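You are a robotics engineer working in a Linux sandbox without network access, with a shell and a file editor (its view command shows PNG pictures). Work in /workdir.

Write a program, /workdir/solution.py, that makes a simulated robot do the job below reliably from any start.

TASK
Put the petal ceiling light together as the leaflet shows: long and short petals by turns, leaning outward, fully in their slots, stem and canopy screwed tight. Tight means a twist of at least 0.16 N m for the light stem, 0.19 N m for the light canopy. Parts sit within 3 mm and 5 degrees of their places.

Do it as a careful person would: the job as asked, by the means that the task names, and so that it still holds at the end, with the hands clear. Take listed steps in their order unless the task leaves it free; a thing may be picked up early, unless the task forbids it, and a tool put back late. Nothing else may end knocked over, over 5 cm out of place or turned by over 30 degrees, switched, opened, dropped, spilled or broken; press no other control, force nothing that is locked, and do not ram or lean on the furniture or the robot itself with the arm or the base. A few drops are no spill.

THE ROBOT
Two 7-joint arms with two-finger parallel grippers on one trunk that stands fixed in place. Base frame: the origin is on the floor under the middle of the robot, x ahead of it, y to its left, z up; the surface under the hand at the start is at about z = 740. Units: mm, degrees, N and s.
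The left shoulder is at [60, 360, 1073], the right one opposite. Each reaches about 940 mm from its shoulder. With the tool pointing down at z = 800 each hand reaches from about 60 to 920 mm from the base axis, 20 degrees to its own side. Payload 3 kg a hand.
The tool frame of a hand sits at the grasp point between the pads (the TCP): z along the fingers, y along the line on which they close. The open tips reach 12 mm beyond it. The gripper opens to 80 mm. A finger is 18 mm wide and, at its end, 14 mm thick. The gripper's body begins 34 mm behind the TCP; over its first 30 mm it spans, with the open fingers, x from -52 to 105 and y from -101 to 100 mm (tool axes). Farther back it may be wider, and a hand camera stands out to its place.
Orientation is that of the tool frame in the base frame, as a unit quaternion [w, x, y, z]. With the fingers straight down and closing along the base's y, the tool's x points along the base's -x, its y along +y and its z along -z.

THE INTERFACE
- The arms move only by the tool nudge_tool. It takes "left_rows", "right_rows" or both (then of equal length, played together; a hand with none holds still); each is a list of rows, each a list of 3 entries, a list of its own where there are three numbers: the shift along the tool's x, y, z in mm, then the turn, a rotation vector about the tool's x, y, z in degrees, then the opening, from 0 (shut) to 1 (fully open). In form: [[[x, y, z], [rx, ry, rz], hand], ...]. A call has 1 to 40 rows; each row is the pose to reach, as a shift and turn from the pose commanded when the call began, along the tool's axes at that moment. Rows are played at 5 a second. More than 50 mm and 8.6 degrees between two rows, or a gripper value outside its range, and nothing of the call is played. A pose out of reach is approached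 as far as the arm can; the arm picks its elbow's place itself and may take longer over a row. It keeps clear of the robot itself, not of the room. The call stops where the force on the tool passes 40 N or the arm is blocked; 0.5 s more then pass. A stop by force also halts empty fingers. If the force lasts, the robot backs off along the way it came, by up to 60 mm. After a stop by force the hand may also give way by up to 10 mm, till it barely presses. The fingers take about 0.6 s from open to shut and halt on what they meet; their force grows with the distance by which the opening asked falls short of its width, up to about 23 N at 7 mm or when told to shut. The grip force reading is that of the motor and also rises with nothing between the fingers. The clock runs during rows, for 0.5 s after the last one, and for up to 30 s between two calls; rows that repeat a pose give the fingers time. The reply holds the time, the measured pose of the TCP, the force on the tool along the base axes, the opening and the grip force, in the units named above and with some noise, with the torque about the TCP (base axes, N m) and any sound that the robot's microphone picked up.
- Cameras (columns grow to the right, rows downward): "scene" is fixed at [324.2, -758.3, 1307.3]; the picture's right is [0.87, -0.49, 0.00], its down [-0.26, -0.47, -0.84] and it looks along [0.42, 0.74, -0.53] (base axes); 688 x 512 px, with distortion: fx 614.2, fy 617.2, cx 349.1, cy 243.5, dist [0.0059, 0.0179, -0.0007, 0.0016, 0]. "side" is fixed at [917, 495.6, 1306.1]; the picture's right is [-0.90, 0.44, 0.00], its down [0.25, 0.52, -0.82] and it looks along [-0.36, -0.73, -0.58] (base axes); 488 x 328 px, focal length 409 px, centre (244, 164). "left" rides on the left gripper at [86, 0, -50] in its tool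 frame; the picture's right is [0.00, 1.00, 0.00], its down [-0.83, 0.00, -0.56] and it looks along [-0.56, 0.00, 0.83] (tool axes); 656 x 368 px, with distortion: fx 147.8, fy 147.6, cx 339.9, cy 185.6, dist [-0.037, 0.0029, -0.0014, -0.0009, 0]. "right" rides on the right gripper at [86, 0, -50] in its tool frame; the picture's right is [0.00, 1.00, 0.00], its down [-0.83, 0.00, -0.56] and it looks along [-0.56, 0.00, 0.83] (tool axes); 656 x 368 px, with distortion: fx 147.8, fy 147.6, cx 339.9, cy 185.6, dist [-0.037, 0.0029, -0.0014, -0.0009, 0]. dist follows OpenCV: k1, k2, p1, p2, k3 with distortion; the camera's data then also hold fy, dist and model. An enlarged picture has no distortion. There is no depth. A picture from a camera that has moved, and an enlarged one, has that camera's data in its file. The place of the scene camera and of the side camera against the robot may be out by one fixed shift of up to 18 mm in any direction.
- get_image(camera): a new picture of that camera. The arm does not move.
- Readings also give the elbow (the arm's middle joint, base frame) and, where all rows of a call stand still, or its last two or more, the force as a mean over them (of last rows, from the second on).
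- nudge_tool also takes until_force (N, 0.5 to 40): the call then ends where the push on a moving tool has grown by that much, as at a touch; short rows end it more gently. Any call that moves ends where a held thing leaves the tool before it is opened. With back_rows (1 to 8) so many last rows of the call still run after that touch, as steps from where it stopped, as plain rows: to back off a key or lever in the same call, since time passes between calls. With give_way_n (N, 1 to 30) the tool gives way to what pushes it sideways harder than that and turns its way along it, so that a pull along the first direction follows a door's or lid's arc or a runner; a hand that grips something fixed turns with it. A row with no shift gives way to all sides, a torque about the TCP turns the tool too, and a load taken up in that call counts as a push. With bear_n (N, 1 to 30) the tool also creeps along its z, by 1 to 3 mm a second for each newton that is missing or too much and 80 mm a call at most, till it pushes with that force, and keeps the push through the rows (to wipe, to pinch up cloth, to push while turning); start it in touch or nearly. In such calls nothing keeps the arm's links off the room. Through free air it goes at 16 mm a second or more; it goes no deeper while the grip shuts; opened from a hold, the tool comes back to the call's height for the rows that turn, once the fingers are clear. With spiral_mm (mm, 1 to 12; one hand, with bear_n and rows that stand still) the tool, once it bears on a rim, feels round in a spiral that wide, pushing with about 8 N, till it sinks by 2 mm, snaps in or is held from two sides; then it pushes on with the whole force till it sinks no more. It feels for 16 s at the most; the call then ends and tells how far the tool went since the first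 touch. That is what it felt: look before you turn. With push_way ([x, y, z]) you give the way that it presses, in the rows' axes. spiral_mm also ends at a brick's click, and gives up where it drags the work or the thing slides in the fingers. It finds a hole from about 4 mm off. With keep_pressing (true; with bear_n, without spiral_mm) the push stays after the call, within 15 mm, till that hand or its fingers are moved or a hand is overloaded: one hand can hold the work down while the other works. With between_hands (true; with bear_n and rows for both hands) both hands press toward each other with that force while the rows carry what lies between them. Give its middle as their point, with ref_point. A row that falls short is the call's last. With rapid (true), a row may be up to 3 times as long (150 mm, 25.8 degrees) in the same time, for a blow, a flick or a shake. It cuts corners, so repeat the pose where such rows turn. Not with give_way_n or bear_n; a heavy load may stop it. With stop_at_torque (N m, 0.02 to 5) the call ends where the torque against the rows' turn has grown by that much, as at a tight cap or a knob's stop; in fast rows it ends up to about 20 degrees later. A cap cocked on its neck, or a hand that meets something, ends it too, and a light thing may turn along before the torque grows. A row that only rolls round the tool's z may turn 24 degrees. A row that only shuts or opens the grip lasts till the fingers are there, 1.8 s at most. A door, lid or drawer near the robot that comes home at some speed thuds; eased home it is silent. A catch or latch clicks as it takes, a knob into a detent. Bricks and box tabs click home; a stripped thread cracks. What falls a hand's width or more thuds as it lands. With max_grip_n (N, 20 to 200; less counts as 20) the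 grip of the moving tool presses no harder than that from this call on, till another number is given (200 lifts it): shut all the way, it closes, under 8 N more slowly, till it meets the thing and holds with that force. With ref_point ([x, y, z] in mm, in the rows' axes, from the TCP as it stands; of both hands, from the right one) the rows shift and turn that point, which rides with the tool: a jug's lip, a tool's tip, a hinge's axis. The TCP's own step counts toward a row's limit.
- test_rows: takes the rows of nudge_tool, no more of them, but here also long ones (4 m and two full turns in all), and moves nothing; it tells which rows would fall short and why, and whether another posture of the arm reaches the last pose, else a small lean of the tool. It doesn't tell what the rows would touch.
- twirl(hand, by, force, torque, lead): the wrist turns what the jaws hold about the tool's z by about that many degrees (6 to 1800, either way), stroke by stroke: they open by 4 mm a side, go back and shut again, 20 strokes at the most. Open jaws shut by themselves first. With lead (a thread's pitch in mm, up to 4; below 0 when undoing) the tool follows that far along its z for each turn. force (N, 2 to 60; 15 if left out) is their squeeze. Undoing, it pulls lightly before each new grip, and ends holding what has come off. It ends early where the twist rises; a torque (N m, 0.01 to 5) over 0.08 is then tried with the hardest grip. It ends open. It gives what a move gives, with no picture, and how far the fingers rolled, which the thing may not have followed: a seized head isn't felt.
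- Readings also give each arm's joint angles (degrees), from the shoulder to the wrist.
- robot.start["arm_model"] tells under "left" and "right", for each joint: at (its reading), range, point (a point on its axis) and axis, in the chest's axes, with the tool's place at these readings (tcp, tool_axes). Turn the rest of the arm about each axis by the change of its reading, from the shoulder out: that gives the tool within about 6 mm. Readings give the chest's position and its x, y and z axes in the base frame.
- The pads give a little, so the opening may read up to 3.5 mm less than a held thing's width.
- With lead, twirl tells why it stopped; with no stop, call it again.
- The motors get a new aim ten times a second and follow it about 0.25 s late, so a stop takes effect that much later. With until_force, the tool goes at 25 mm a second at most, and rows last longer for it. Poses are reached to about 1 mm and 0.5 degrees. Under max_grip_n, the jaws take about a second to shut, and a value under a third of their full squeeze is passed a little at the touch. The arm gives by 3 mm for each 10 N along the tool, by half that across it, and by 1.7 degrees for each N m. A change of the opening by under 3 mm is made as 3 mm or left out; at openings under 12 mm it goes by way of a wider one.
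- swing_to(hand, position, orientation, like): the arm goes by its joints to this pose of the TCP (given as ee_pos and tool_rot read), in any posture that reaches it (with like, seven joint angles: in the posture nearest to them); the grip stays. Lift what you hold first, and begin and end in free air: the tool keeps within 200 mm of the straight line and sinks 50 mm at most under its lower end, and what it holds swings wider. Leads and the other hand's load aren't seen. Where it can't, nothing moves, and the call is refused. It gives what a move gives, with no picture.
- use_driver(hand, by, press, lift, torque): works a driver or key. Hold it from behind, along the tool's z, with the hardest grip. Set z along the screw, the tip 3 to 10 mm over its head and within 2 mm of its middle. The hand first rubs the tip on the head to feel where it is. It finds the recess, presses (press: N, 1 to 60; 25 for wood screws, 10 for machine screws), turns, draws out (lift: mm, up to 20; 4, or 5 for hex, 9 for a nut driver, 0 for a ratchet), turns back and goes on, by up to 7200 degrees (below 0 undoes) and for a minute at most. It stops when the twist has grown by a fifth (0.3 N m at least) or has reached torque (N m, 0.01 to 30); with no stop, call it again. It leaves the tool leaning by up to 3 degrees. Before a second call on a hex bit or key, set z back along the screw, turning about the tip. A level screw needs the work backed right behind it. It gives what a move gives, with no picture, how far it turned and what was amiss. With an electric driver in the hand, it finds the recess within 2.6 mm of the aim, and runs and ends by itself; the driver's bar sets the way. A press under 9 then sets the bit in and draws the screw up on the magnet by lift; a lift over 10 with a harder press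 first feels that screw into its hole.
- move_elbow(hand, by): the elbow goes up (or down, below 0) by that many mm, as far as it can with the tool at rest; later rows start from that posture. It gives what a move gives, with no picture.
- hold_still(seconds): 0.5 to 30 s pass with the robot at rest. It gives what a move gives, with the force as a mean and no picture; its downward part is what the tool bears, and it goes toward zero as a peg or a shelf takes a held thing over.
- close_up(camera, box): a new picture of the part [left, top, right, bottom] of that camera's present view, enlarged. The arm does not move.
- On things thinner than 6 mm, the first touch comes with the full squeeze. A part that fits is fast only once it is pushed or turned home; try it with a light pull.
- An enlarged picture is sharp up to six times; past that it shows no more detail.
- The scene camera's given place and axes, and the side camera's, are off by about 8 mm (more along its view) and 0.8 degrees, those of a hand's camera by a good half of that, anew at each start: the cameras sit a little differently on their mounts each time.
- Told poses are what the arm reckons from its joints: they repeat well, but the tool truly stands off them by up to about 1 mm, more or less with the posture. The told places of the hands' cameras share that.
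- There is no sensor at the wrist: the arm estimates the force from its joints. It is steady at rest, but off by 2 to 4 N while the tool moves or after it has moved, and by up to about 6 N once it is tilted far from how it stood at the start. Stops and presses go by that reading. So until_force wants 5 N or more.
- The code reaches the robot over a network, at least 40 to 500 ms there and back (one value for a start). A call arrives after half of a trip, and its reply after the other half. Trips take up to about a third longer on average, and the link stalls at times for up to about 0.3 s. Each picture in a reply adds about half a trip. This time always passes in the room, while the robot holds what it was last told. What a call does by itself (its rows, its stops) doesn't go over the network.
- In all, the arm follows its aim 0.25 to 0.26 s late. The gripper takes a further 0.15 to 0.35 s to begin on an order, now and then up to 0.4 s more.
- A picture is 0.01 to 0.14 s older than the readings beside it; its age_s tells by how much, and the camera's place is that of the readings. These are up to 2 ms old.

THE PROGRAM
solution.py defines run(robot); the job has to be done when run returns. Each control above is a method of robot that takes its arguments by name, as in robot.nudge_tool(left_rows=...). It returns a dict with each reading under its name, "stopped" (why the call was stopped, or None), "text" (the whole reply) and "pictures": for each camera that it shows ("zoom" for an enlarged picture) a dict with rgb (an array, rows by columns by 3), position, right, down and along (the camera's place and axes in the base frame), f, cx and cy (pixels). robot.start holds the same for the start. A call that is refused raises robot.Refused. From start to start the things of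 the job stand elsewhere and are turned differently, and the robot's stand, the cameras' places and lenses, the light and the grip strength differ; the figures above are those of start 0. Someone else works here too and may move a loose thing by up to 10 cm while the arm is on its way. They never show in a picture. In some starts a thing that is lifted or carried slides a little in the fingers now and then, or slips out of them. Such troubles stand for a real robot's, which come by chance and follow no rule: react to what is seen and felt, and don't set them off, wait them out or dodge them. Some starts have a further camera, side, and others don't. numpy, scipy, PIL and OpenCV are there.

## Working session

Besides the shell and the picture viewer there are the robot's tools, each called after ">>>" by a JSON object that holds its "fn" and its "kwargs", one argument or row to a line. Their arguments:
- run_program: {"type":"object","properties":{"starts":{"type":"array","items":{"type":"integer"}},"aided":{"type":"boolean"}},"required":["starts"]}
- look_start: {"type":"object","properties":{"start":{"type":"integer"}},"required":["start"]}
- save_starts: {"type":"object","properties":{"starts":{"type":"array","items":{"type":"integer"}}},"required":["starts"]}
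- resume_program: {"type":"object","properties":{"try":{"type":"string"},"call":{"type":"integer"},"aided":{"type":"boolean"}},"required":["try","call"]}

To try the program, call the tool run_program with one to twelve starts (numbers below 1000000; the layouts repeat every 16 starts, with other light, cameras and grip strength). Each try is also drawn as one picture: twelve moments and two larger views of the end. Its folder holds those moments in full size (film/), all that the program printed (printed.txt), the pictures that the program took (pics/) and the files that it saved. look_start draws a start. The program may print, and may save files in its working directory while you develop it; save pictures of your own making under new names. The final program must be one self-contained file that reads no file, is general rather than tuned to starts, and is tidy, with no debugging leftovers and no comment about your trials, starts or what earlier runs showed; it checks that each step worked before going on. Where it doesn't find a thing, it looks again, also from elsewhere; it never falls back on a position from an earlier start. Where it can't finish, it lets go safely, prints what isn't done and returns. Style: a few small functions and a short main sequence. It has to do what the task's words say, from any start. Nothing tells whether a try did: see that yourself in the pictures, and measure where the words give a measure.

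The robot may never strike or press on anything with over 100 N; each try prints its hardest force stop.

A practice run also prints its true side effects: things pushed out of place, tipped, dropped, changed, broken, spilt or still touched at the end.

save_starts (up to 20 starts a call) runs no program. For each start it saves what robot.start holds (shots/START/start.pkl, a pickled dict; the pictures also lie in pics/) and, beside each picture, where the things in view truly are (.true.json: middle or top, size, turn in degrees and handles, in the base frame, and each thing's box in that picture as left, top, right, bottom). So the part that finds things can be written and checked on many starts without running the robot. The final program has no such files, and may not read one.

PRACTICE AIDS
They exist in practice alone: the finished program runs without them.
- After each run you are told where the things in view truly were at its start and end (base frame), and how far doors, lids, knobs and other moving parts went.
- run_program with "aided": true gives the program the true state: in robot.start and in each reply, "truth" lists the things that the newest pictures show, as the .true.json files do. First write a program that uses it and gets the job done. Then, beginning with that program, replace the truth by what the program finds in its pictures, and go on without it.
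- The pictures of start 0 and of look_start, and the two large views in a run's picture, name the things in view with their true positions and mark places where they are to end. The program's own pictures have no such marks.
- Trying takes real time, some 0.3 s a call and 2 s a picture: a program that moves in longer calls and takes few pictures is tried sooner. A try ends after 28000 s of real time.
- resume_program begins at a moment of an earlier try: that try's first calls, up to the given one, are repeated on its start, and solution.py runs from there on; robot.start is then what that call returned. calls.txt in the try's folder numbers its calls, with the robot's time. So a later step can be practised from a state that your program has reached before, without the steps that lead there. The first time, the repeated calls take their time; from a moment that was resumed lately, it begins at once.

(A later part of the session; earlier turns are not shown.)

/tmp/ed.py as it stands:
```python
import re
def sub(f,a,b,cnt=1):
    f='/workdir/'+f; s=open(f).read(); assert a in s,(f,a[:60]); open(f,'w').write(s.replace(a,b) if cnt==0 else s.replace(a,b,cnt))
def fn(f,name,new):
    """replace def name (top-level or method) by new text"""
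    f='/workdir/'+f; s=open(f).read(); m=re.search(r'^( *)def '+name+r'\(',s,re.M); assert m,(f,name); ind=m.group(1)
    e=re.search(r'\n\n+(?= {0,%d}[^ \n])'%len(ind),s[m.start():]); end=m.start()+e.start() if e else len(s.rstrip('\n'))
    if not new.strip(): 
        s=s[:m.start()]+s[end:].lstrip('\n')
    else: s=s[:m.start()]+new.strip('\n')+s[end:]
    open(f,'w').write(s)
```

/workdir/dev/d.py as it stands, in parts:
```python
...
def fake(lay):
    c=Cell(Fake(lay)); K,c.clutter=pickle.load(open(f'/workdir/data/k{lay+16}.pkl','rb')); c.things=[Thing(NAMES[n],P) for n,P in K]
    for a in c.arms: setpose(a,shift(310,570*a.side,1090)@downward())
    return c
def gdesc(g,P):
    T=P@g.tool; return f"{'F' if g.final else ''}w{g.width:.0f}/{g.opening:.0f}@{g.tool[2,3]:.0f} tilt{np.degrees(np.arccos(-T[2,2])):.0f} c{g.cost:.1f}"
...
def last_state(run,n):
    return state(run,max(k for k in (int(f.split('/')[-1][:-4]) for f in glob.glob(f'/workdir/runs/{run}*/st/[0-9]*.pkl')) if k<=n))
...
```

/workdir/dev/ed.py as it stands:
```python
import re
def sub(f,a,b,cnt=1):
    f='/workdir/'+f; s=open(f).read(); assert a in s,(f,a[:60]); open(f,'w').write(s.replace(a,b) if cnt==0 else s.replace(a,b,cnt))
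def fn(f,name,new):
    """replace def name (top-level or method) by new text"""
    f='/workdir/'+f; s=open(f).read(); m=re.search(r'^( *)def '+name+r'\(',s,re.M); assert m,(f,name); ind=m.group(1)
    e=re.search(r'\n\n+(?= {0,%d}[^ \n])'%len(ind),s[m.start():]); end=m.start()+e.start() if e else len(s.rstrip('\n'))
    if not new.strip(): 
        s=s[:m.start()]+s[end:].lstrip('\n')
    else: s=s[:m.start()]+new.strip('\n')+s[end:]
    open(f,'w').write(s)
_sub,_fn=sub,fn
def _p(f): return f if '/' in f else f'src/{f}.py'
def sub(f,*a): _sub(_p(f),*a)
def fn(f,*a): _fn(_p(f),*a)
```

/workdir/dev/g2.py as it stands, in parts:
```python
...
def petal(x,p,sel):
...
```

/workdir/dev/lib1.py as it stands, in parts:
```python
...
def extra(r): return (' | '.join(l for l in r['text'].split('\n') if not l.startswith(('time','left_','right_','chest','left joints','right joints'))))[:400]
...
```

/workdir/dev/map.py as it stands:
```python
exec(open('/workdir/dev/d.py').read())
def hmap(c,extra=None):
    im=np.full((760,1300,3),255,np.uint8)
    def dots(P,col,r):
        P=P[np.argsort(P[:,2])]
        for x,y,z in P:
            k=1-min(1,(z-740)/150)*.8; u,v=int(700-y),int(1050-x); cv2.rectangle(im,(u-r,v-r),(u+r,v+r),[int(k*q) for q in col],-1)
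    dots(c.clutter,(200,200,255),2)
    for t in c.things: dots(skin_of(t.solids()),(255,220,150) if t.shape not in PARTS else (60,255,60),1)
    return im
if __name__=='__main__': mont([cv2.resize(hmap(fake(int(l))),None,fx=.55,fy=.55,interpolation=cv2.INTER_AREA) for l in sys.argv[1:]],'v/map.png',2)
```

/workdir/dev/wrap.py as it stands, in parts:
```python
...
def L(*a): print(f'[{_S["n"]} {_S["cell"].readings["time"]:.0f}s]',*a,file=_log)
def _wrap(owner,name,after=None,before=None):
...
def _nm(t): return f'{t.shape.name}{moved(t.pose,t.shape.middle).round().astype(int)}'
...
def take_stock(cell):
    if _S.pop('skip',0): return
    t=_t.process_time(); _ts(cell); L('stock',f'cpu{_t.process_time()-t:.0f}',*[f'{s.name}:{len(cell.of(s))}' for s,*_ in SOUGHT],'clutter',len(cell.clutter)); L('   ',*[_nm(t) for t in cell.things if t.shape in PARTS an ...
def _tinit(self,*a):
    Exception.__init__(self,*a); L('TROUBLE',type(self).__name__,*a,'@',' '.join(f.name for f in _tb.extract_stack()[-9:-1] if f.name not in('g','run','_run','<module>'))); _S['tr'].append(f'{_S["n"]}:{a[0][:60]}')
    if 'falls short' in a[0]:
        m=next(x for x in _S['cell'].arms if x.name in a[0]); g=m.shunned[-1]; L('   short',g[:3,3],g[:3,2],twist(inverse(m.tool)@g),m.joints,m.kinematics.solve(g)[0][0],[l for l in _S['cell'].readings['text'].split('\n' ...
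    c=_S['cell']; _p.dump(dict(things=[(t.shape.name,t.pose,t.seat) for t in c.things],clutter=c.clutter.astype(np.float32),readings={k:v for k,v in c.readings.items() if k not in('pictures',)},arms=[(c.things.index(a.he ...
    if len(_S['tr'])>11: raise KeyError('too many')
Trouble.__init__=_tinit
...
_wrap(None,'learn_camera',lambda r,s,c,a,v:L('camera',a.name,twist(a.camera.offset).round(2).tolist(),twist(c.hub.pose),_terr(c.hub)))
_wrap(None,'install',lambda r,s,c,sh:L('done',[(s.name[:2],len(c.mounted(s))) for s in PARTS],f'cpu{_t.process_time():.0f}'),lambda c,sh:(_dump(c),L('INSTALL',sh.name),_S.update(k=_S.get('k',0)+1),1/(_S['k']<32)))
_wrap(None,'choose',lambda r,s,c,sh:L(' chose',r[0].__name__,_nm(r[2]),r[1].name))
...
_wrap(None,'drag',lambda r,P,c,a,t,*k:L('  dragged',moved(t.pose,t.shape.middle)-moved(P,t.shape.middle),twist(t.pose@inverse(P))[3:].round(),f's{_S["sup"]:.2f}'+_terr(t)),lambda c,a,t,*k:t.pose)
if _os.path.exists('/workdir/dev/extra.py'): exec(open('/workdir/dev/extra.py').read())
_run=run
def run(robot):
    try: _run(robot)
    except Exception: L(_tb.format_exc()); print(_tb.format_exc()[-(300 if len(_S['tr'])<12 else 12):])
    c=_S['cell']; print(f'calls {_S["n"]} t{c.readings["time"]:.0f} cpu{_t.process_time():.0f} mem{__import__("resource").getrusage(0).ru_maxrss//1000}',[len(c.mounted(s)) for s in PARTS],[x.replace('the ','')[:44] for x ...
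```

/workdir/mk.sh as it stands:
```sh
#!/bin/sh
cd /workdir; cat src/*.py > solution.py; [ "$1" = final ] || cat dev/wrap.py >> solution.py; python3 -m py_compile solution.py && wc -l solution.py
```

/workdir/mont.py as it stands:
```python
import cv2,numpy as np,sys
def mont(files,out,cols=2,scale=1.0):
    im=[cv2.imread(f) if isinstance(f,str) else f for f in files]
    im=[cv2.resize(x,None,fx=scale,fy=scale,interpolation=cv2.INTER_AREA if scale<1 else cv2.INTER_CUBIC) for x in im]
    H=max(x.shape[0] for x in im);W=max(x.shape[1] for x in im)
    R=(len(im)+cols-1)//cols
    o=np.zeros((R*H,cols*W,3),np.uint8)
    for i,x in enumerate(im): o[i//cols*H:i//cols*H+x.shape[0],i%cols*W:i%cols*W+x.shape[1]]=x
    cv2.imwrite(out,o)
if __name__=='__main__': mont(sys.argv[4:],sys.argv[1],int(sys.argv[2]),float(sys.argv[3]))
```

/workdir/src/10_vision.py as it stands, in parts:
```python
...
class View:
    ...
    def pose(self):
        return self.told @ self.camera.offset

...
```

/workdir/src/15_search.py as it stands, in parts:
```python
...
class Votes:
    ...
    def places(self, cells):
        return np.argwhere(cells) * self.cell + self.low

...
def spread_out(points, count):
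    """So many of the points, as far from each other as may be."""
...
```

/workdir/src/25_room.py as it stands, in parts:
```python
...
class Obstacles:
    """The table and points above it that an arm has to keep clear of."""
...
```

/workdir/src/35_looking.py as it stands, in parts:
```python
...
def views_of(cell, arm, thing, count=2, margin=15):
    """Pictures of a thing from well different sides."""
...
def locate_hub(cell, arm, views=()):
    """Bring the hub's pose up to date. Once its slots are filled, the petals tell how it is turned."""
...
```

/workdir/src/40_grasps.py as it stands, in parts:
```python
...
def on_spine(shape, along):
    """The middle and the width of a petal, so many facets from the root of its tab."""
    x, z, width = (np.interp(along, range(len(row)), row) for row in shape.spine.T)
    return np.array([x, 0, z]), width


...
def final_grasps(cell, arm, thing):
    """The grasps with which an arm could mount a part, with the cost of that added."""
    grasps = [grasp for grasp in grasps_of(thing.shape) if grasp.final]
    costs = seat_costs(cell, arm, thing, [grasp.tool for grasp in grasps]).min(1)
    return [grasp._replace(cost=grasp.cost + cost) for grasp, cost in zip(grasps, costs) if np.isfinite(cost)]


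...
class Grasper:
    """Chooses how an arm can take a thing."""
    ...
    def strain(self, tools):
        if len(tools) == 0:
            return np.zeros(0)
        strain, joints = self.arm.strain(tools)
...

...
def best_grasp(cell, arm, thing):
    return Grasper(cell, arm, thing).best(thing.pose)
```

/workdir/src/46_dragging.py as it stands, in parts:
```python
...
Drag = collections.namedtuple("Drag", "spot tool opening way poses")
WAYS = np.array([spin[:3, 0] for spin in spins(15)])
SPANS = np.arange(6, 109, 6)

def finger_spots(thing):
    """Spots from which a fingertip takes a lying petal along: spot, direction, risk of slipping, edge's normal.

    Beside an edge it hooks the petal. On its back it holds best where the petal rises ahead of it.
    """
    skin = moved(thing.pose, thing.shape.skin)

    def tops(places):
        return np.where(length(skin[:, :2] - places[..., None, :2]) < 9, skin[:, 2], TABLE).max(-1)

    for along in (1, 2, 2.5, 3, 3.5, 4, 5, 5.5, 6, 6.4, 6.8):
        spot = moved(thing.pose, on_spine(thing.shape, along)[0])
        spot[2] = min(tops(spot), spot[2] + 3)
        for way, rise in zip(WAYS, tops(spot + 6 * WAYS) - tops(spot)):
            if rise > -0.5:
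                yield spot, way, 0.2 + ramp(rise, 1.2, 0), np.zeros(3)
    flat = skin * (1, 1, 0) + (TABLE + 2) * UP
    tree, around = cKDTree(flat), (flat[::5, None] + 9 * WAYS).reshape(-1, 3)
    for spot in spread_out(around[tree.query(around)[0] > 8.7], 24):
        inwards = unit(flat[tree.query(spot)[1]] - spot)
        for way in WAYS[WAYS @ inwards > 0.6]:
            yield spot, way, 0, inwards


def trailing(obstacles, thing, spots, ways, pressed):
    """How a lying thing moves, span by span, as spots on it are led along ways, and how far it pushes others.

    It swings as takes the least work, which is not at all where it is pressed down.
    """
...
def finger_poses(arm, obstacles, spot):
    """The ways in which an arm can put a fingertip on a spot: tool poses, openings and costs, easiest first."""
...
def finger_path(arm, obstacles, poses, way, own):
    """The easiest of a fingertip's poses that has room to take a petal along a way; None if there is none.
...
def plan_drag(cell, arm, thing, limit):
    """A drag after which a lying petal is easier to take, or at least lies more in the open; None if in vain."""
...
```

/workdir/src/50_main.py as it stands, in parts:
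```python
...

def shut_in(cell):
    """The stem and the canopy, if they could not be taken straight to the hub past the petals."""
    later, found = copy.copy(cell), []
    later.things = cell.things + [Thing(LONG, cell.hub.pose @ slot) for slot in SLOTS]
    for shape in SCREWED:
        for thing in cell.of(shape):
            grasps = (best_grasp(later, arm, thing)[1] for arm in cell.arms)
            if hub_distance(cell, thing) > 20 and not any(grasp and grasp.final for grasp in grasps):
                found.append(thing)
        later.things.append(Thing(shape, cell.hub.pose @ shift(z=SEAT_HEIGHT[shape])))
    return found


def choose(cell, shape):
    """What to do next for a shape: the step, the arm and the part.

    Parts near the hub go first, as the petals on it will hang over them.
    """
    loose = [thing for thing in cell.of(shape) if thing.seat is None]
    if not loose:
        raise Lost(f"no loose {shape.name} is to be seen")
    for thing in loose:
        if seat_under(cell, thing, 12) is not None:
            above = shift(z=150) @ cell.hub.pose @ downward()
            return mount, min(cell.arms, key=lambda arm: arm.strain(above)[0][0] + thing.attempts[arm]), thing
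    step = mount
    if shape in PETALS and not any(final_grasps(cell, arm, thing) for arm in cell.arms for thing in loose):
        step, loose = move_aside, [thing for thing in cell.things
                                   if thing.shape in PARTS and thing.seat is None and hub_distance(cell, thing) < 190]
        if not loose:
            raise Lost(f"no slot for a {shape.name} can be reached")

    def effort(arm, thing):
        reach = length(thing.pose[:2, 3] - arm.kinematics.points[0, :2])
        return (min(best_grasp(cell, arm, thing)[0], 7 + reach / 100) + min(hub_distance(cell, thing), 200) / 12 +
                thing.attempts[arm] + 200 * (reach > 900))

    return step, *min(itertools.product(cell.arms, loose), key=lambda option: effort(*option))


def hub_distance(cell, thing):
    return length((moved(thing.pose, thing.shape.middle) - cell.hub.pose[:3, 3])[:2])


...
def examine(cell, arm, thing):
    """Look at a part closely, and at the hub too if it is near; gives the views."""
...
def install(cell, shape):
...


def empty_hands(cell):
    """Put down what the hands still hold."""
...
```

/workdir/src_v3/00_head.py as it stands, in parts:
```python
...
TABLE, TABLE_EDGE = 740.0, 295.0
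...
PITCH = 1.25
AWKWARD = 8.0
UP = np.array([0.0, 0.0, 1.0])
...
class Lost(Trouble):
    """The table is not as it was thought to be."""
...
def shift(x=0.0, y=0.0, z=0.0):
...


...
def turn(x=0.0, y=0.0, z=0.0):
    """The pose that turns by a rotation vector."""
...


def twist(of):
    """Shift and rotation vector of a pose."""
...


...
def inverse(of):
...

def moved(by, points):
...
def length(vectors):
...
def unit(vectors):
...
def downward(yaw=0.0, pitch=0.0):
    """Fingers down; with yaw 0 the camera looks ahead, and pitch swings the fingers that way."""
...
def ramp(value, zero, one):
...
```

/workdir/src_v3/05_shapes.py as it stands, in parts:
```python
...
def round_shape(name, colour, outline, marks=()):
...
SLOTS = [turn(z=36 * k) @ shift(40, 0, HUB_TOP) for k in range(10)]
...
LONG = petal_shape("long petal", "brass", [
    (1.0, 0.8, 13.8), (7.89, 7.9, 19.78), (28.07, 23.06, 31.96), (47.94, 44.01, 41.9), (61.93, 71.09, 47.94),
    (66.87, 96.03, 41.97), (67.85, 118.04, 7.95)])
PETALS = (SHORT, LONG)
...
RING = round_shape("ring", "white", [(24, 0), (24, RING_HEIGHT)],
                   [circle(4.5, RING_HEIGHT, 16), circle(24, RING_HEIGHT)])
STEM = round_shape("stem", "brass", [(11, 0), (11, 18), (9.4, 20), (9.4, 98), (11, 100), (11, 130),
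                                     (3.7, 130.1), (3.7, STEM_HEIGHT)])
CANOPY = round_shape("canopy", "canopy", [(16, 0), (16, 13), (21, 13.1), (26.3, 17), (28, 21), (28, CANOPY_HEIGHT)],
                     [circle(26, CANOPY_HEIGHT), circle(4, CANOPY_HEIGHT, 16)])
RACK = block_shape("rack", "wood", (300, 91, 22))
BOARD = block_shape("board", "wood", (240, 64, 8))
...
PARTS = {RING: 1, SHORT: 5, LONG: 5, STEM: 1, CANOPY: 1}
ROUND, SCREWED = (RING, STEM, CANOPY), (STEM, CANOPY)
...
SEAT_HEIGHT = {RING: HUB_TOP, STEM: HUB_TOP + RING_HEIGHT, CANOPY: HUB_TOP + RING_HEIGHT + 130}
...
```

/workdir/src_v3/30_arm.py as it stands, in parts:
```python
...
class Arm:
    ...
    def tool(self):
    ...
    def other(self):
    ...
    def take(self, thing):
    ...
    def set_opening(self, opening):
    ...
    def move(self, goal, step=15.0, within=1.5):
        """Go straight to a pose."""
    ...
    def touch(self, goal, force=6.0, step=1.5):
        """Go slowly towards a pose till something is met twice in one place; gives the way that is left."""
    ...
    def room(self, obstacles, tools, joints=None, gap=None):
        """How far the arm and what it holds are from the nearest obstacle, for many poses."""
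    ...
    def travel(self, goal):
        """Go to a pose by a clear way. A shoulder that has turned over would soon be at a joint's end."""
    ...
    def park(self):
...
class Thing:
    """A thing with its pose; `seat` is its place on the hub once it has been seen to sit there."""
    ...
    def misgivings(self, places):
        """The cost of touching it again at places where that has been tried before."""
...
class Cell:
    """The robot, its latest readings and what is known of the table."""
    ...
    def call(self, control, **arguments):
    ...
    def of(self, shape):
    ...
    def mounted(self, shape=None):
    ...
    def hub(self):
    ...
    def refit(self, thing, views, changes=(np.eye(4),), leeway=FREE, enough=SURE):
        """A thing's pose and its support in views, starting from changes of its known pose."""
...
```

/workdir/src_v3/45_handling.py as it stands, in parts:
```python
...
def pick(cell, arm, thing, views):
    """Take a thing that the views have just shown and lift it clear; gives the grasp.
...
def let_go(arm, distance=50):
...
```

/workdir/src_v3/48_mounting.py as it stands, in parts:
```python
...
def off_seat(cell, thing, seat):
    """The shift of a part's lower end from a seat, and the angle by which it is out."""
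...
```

```bash
cd /workdir/dev; cat > t22.py <<'E'
from d import *
for lay in range(16):
    c=fake(lay); s=f'{lay:2d}'
    later=copy.copy(c); later.things=[t for t in c.things if t.shape not in PETALS+(RING,)]+[Thing(LONG,c.hub.pose@slot) for slot in SLOTS]
    bare=copy.copy(c); bare.things=list(c.things)
    for sh in SCREWED:
        th=c.of(sh)[0]; s+=f' | {sh.name} d{hub_distance(c,th):.0f}'
        for cc in (c,bare,later):
            cost,g=min((best_grasp(cc,a,th) for a in c.arms),key=lambda p:p[0]); s+=f' {gdesc(g,th.pose)[0] if g else "-"}{cost:.1f}'
        later.things.remove(th); bare.things.remove(th); later.things.append(Thing(sh,c.hub.pose@shift(z=SEAT_HEIGHT[sh])))
    print(s,flush=True)
E
python3 t22.py
```

```text
 0 | stem d159 F0.4 F0.4 F0.4 | canopy d204 w5.3 F0.2 F0.2
 1 | stem d249 w5.9 w5.9 w5.9 | canopy d278 w5.9 w5.9 w5.9
 2 | stem d258 w5.4 w5.4 w5.4 | canopy d286 w5.7 w5.5 w5.5
 3 | stem d151 w6.2 w6.2 w6.5 | canopy d168 w5.6 w5.6 w8.4
 4 | stem d282 F0.6 F0.6 F0.6 | canopy d303 F1.8 F0.4 F0.4
 5 | stem d129 F1.1 F1.1 F1.1 | canopy d116 w5.3 F0.5 -inf
 6 | stem d468 w5.3 w5.3 w5.3 | canopy d453 -inf w5.4 w5.4
 7 | stem d199 w5.6 w5.6 w5.6 | canopy d214 w6.5 w5.7 w5.7
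 8 | stem d212 w5.5 w5.5 w5.5 | canopy d224 F2.9 F1.0 F1.0
 9 | stem d243 w5.6 w5.6 w5.6 | canopy d226 F0.9 F0.9 F0.9
10 | stem d233 w5.9 w5.9 w5.9 | canopy d259 w5.8 w5.7 w5.7
11 | stem d216 F0.8 F0.8 F0.8 | canopy d228 F0.3 F0.3 F0.3
12 | stem d126 w5.6 w5.6 w5.6 | canopy d171 w5.6 w5.6 -inf
13 | stem d280 F0.4 F0.4 F0.4 | canopy d300 F0.2 F0.2 F0.2
14 | stem d281 w5.9 w5.9 w5.9 | canopy d272 w7.1 w7.1 -inf
15 | stem d132 w5.5 w5.5 w6.0 | canopy d161 F1.7 F0.6 w5.5
```

```bash
cd /workdir/dev; cat > p.py <<'E'
from ed import *
fn('50_main','shut_in','''def shut_in(cell):
    """The stem and the canopy, if the parts that go on before them would make them hard to take."""
    later = copy.copy(cell)
    later.things = [thing for thing in cell.things if thing.shape not in PETALS]
    later.things += [Thing(LONG, cell.hub.pose @ slot) for slot in SLOTS]
    for thing in cell.of(STEM) + cell.of(CANOPY):
        now, then = (min(best_grasp(each, arm, thing)[0] for arm in cell.arms) for each in (cell, later))
        if then > max(AWKWARD - 1, now + 1):
            yield thing
        later.things.remove(thing)
        later.things.append(Thing(thing.shape, cell.hub.pose @ shift(z=SEAT_HEIGHT[thing.shape])))


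def in_the_way(cell, petals):
    """The parts that have to be put elsewhere before one of the petals goes in."""
    if any(final_grasps(cell, arm, thing) for arm in cell.arms for thing in petals):
        return list(shut_in(cell))
    near = [thing for thing in cell.things
            if thing.shape in PARTS and thing.seat is None and hub_distance(cell, thing) < 190]
    if not near:
        raise Lost(f"no slot for a {petals[0].shape.name} can be reached")
    return near
''')
sub('50_main','''    step = mount
    if shape in PETALS and not any(final_grasps(cell, arm, thing) for arm in cell.arms for thing in loose):
        step, loose = move_aside, [thing for thing in cell.things
                                   if thing.shape in PARTS and thing.seat is None and hub_distance(cell, thing) < 190]
        if not loose:
            raise Lost(f"no slot for a {shape.name} can be reached")
''','''    others = in_the_way(cell, loose) if shape in PETALS else []
''')
sub('50_main','''    return step, *min(itertools.product(cell.arms, loose), key=lambda option: effort(*option))''','''    arm, thing = min(itertools.product(cell.arms, others or loose), key=lambda option: effort(*option))
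    return move_aside if others else mount, arm, thing''')
E
python3 p.py; cat > t18.py <<'E'
from d import *
from map import hmap
ims=[]; rng=np.random.default_rng(1)
for run,n,xy in(('027_start69',380,(881,158)),('027_start69',452,(859,196)),('027_start69',512,(888,193)),('027_start69',843,(895,190))):
    c=last_state(run,n); th=near(c,*xy); arm=c.arms[1]
    im=hmap(c); P0=moved(th.pose,th.shape.middle)
    for it in range(5):
        cost,g=best_grasp(c,arm,th); print(n,it,moved(th.pose,th.shape.middle),round(cost,1),g and gdesc(g,th.pose))
        if cost<AWKWARD: break
        t=time.time(); p=plan_drag(c,arm,th,cost); print('  t',round(time.time()-t),p and (p.way[:2],p.opening,p.spot,p.tool[:3,2],twist(p.poses[0]@inverse(th.pose))[5].round()))
        if not p: break
        th.pose=shift(*rng.normal(0,1.5,2))@p.poses[0]; col=[(0,0,255),(0,160,0),(255,0,255),(0,0,0),(255,0,0)][it]
        cv2.polylines(im,[cv2.convexHull(np.int32((700,1050)-moved(th.pose,th.shape.skin)[:,1::-1]))],True,col)
        a=np.int32((700,1050)-p.spot[1::-1]); cv2.arrowedLine(im,tuple(a.tolist()),tuple((a-p.way[1::-1]).astype(int).tolist()),col)
    u,v=int(700-P0[1]),int(1050-P0[0]); ims.append(cv2.resize(im[max(0,v-100):v+200,u-140:u+140],(420,450)))
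cv2.imwrite('/workdir/v/a.png',np.hstack(ims))
E
python3 t18.py
```

```text
380 0 [881.73 158.93 748.41] inf None
  t 21 (array([-25.46,  25.46]), np.float64(80.0), array([882.4 , 153.05, 758.67]), array([ 0.28, -0.37, -0.89]), np.float64(-0.0))
380 1 [856.79 185.62 748.41] 7.7 w36/48@28 tilt9 c1.9
452 0 [859.19 196.31 748.28] inf None
  t 18 (array([  6.  , -10.39]), np.float64(0.0), array([850.07, 238.33, 752.63]), array([ 0.39, -0.06, -0.92]), np.float64(0.0))
452 1 [865.69 183.96 748.28] inf None
  t 18 (array([8.49, 8.49]), np.float64(80.0), array([833.7 , 194.73, 742.  ]), array([ 0.04,  0.31, -0.95]), np.float64(-4.0))
452 2 [870.34 186.4  748.28] inf None
  t 13 (array([10.39,  6.  ]), np.float64(80.0), array([841.87, 185.85, 742.  ]), array([ 0.04,  0.24, -0.97]), np.float64(-5.0))
452 3 [874.69 188.03 748.28] inf None
  t 10 (array([ 8.  , 13.86]), np.float64(80.0), array([846.42, 189.03, 742.  ]), array([ 0.04,  0.24, -0.97]), np.float64(-7.0))
452 4 [877.92 190.36 748.28] inf None
  t 10 (array([-5.2, -3. ]), np.float64(0.0), array([878.38, 224.86, 755.36]), array([ 0.52, -0.09, -0.85]), np.float64(0.0))
512 0 [889.06 192.94 746.06] inf None
  t 11 (array([  6.  , -10.39]), np.float64(80.0), array([870.09, 200.68, 742.  ]), array([-0.02, -0.05, -1.  ]), np.float64(7.0))
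512 1 [891.74 189.78 746.06] inf None
  t 9 (array([7.07, 7.07]), np.float64(80.0), array([872.2 , 196.28, 742.  ]), array([-0.02, -0.05, -1.  ]), np.float64(-5.0))
512 2 [894.68 193.41 746.06] inf None
  t 10 None
843 0 [894.61 189.96 746.8 ] inf None
  t 10 (array([9.9, 9.9]), np.float64(80.0), array([869.88, 197.82, 742.  ]), array([ 0.04,  0.24, -0.97]), np.float64(-5.0))
843 1 [898.22 191.85 746.8 ] inf None
  t 10 None
```

View /workdir/v/a.png

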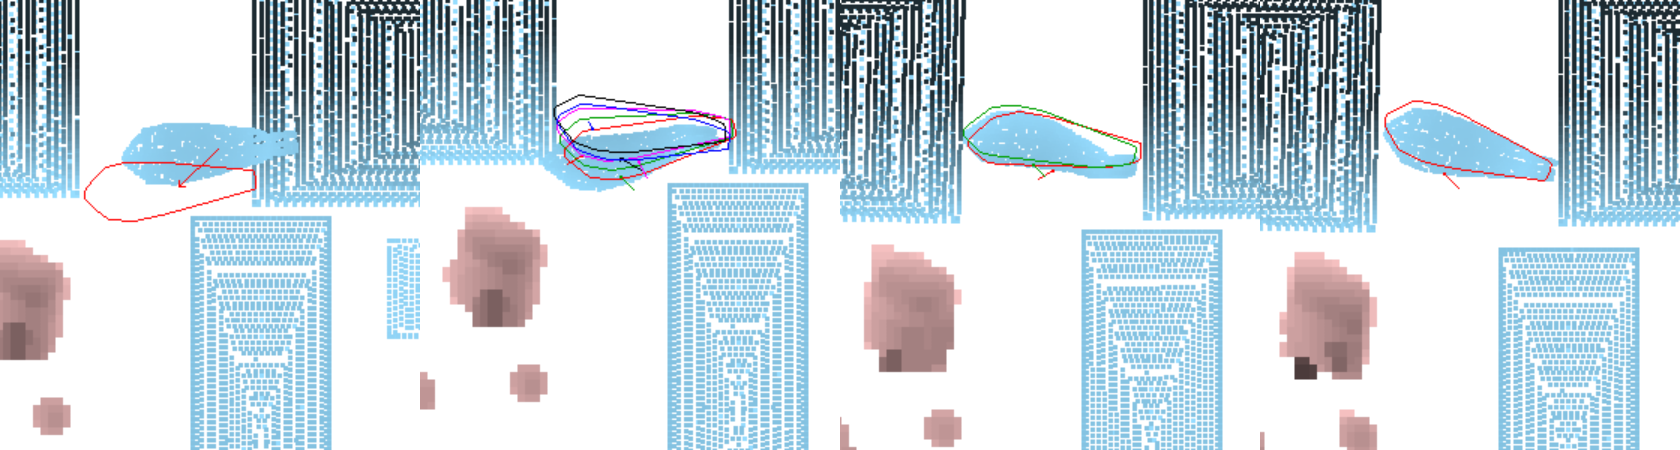

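```bash
cd /workdir/dev; cat > p.py <<'E'
from ed import *
fn('46_dragging','finger_spots','''def finger_spots(thing):
    """Spots from which a fingertip takes a lying petal along: spot, direction, risk of slipping, edge's normal.

    Beside an edge it hooks the petal. On its back it holds best where the petal rises ahead of it,
    as it does once one of its sides is pressed to the table.
    """
    skin = moved(thing.pose, thing.shape.skin)

    def tops(places):
        return np.where(length(skin[:, :2] - places[..., None, :2]) < 9, skin[:, 2], TABLE).max(-1)

    for along in (1, 2, 2.5, 3, 3.5, 4, 5, 5.5, 6, 6.4, 6.8):
        middle, width = on_spine(thing.shape, along)
        spot = moved(thing.pose, middle)
        spot[2] = min(tops(spot), spot[2] + 3)
        for way, rise in zip(WAYS, tops(spot + 6 * WAYS) - tops(spot)):
            if rise > -0.5:
                yield spot, way, 0.2 + 1.5 * ramp(rise, 1.2, 0), np.zeros(3)
        for outwards in unit(np.outer((1, -1), thing.pose[:3, 1] * (1, 1, 0))) if 3.5 <= along <= 6 else []:
            for way in WAYS[WAYS @ outwards < -0.45]:
                yield np.r_[spot[:2], TABLE + 6] + 0.3 * width * outwards, way, 0.3, np.zeros(3)
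    flat = skin * (1, 1, 0) + (TABLE + 2) * UP
    tree, around = cKDTree(flat), (flat[::5, None] + 9 * WAYS).reshape(-1, 3)
    for spot in spread_out(around[tree.query(around)[0] > 8.7], 24):
        inwards = unit(flat[tree.query(spot)[1]] - spot)
        for way in WAYS[WAYS @ inwards > 0.6]:
            yield spot, way, 0, inwards
''')
fn('46_dragging','plan_drag','''def shut_off(obstacles, points):
    """How hard a lying thing is to get at, for many sets of its points: far off, or close to other things."""
    above = points.mean(-2) + 60 * UP
    return (8 * ramp(obstacles.tree.query(above)[0], 115, 40) + length(above[..., :2] - (450, 0)) / 10 +
            2 * ramp(obstacles.tree.query(points, distance_upper_bound=25)[0], 25, 0).mean(-1))


def plan_drag(cell, arm, thing, limit):
    """A drag after which a lying petal is easier to take, or at least lies more in the open; None if in vain."""
    graspers, skin = [Grasper(cell, each, thing) for each in cell.arms], moved(thing.pose, thing.shape.skin)
    obstacles, best, ends = graspers[0].obstacles, (limit, None), []
    spots, ways, slips, normals = map(np.array, zip(*finger_spots(thing)))
    moves, pushes = trailing(obstacles, thing, spots, ways, slips > 0)
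    hooked = np.einsum("nsij,nj,ni->ns", moves[:, 1:, :3, :3], normals, ways) > 0.45
    points = moved(moves @ thing.pose, thing.shape.probe[::8])
    prospects = shut_off(obstacles, points[:, 1:]) - shut_off(obstacles, points[0, 0]) + HOPELESS
    on_table = points[:, 1:, :, 0].min(-1) > min(TABLE_EDGE + 40, skin[:, 0].min())
    possible = np.logical_and.accumulate((hooked | (slips[:, None] > 0)) & (pushes < 6) & on_table, 1)
    costs = np.where(possible, SPANS / 50 + np.outer(slips, SPANS) / 15 + pushes / 2, np.inf)
    costs += thing.misgivings(spots)[:, None]
    poses_at = functools.cache(lambda spot: finger_poses(arm, obstacles, spot))
    for n, k in zip(*np.unravel_index(np.argsort((costs + 0.5 * prospects).ravel()), costs.shape)):
        end, own = points[n, k + 1], skin[:0] if slips[n] else skin
        if len(ends) < 80 and costs[n, k] + 4.5 < best[0] and all(length(end - other).max() > 10 for other in ends):
            path = finger_path(arm, obstacles, poses_at(tuple(spots[n])), SPANS[k] * ways[n], own)
            if path:
                ends.append(end)
                tool, opening, cost, way = path
                after = min(prospects[n, k], HOPELESS, best[0] - costs[n, k] - cost + 1)
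                for grasper in graspers:
                    after = grasper.best(moves[n, k + 1] @ thing.pose, after)[0]
                if after < HOPELESS - 0.3 and costs[n, k] + cost + after < best[0]:
                    best = costs[n, k] + cost + after, Drag(spots[n], tool, opening, way, moves[n, k + 1::-1] @ thing.pose)
    return best[1]
''')
sub('00_head','AWKWARD = 8.0','AWKWARD, HOPELESS = 8.0, 17.0')
E
python3 p.py; python3 t18.py
```

```text
380 0 [881.73 158.93 748.41] inf None
  t 25 (array([-24.,   0.]), np.float64(0.0), array([881.47, 163.22, 759.03]), array([ 0.6, -0. , -0.8]), np.float64(-0.0))
380 1 [858.25 160.16 748.41] inf None
  t 21 (array([-4.24,  4.24]), np.float64(0.0), array([866.04, 195.58, 746.  ]), array([ 0.46,  0.01, -0.89]), np.float64(-0.0))
380 2 [854.5  162.45 748.41] 8.5 w39/51@47 tilt9 c1.4
  t 20 None
452 0 [859.19 196.31 748.28] inf None
  t 16 (array([-33.94,  33.94]), np.float64(80.0), array([866.46, 164.08, 749.75]), array([ 0.15, -0.39, -0.91]), np.float64(0.0))
452 1 [826.61 230.92 748.28] 9.3 w13/25@-15 tilt9 c2.7
  t 16 (array([-32.,   0.]), np.float64(0.0), array([851.21, 186.86, 742.  ]), array([ 0.31,  0.12, -0.94]), np.float64(-25.0))
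452 2 [822.51 238.05 748.28] 6.9 w13/25@-15 tilt9 c1.7
512 0 [889.06 192.94 746.06] inf None
  t 12 None
843 0 [894.61 189.96 746.8 ] inf None
  t 10 None
```

View /workdir/v/a.png

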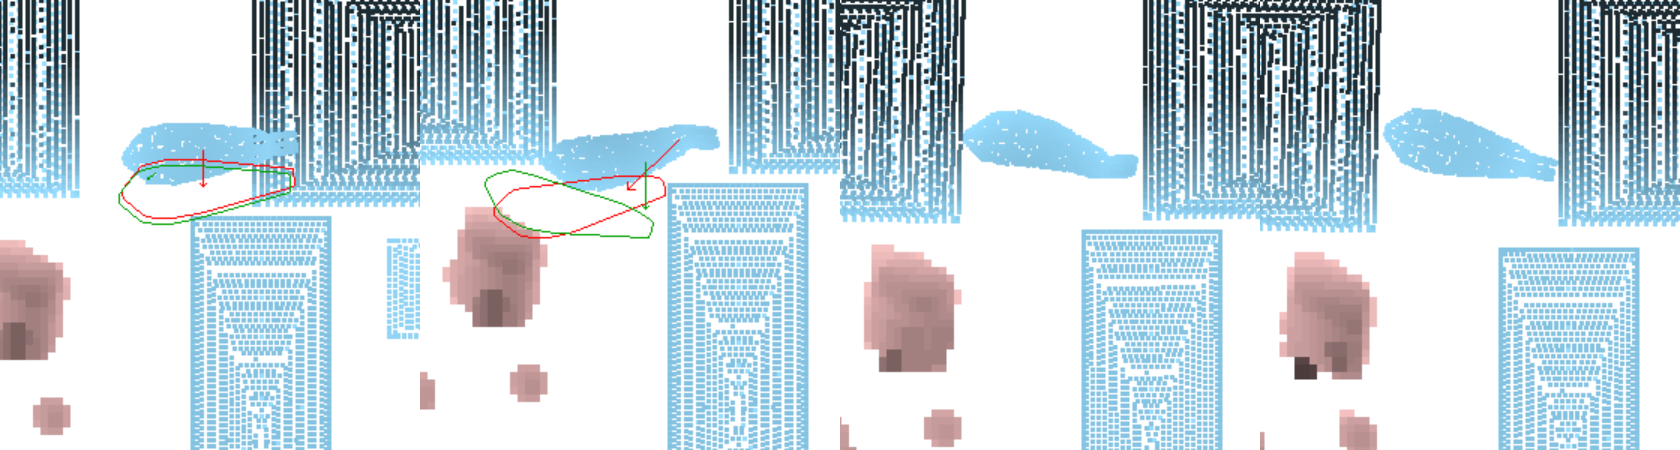

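```bash
cd /workdir/dev; cat > p.py <<'E'
from ed import *
sub('05_shapes','''RACK = block_shape''','''LAMP = round_shape("lamp", None, [(52, 0), (110, 100), (110, 150), (28, 222)])
RACK = block_shape''')
fn('50_main','run','''def check_seats(cell):
    """Look at the lamp from three sides; a part that is seen to be out of its seat counts as loose again."""
    arm = arm_for_hub(cell)
    arm.other.park()
    views = views_of(cell, arm, Thing(LAMP, cell.hub.pose), 3, 0)
    locate_hub(cell, arm, views)
    for thing in cell.mounted():
        where, support = cell.refit(thing, views)
        error, angle = off_seat(cell, Thing(thing.shape, where), thing.seat)
        if support < 0.25 or (support > 0.6 and (length(error) > 3 or angle > 5)):
            thing.pose, thing.seat = where, None


def assemble(cell):
    """Mount part after part; after a surprise, look over the table again. Gives the troubles that were met."""
    troubles, look_again, checks = [], True, 2
    for _ in range(120):
        try:
            empty_hands(cell)
            if look_again:
                take_stock(cell)
                look_again = False
            if not missing(cell) and checks:
                checks -= 1
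                check_seats(cell)
            if not missing(cell) or len(troubles) > 24:
                break
            install(cell, missing(cell)[0])
        except (Trouble, ValueError, IndexError) as trouble:
            troubles.append(str(trouble))
            look_again = look_again or type(trouble) is not Trouble
    return troubles


def stand_back(arm):
    """Lower what the hand may still hold till it rests, let go of it and draw back."""
    with contextlib.suppress(Trouble):
        if arm.held:
            arm.touch(shift(z=TABLE - arm.tool[2, 3]) @ arm.tool)
            let_go(arm)
    with contextlib.suppress(Trouble):
        arm.park()


def run(robot):
    cell = Cell(robot)
    troubles = assemble(cell)
    for arm in cell.arms:
        stand_back(arm)
    if missing(cell):
        print("Not done:", ", ".join(shape.name for shape in missing(cell)), "-", *troubles[-1:])
''')
sub('50_main','''            above = shift(z=150) @ cell.hub.pose @ downward()
            return mount, min(cell.arms, key=lambda arm: arm.strain(above)[0][0] + thing.attempts[arm]), thing
''','''            return mount, arm_for_hub(cell, thing.attempts), thing
''')
sub('50_main','''def hub_distance(''','''def arm_for_hub(cell, attempts=collections.Counter()):
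    """The arm that works over the hub most easily, unless it has tried too often."""
    above = shift(z=150) @ cell.hub.pose @ downward()
    return min(cell.arms, key=lambda arm: arm.strain(above)[0][0] + attempts[arm])


def hub_distance(''')
import re
w=open('wrap.py').read()
w=w.replace("if len(_S['tr'])>11: raise KeyError('too many')","if len(_S['tr'])>13: raise KeyError('too many')").replace("1/(_S['k']<32)","1/(_S['k']<50)").replace("len(_S['tr'])<12 else 12","len(_S['tr'])<14 else 12")
w=w.replace("if _os.path.exists('/workdir/dev/extra.py')","""def _guard(name):
    f=globals()[name]
    def g(*a,**k):
        try: return f(*a,**k)
        except (ValueError,IndexError): L('TROUBLE BUG',_tb.format_exc()); _S['tr'].append(f'{_S["n"]}:BUG'); raise
    globals()[name]=g
for _n in('install','take_stock','empty_hands','check_seats'): _guard(_n)
def _chk(r,st,c,t,v,*a,**k):
    if _tb.extract_stack()[-3].name=='check_seats': L('  check',t.shape.name,*off_seat(c,Thing(t.shape,r[0]),t.seat),f's{r[1]:.2f}')
_wrap(Cell,'refit',_chk)
if _os.path.exists('/workdir/dev/extra.py')""")
w=w.replace("_tb.extract_stack()[-3].name=='check_seats'","'check_seats' in [f.name for f in _tb.extract_stack()[-4:]] and t.seat is not None")
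open('wrap.py','w').write(w)
E
python3 p.py; cat > extra.py <<'E'
def missing(cell): return [shape for shape in ROUND if not cell.mounted(shape)]
def _drop(cell,shape,rng):
    thing=cell.of(shape)[0]; arm=min(cell.arms,key=lambda a:best_grasp(cell,a,thing)[0]); arm.other.park()
    pick(cell,arm,thing,examine(cell,arm,thing))
    ob=cell.obstacles(arm,but=thing); spots=np.array(list(itertools.product(range(480,701,20),range(-450,301,20),[TABLE])))
    free=Obstacles(ob.points[ob.points[:,2]<1000]*(1,1,0)).tree.query(spots*(1,1,0))[0]
    for s in spots[np.argsort(-free)[:40]]:
        T=np.array([shift(*s+(0,0,rng.uniform(70,130)))@downward(rng.uniform(0,360),0)@turn(y=rng.uniform(55,100)) for _ in range(200)])
        st,j=arm.strain(T); st[arm.room(ob,T,j)<15]=np.inf
        if st.min()<3: break
    arm.travel(T[st.argmin()]); L('DROP',_nm(thing),thing.pose[2,:3]); arm.held=None; arm.set_opening(80); cell.call('hold_still',seconds=2); arm.move(shift(z=60)@arm.tool); thing.pose=shift(*s)
def run(robot):
    cell=Cell(robot)
    if not _S['res']:
        take_stock(cell); rng=np.random.default_rng(int(cell.hub.pose[0,3]*100))
        for shape in (STEM,CANOPY,RING):
            try: _drop(cell,shape,rng)
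            except Trouble: pass
    print(assemble(cell))
    for arm in cell.arms: stand_back(arm)
E
cd ..; ./mk.sh
```

```text
2253 solution.py
```

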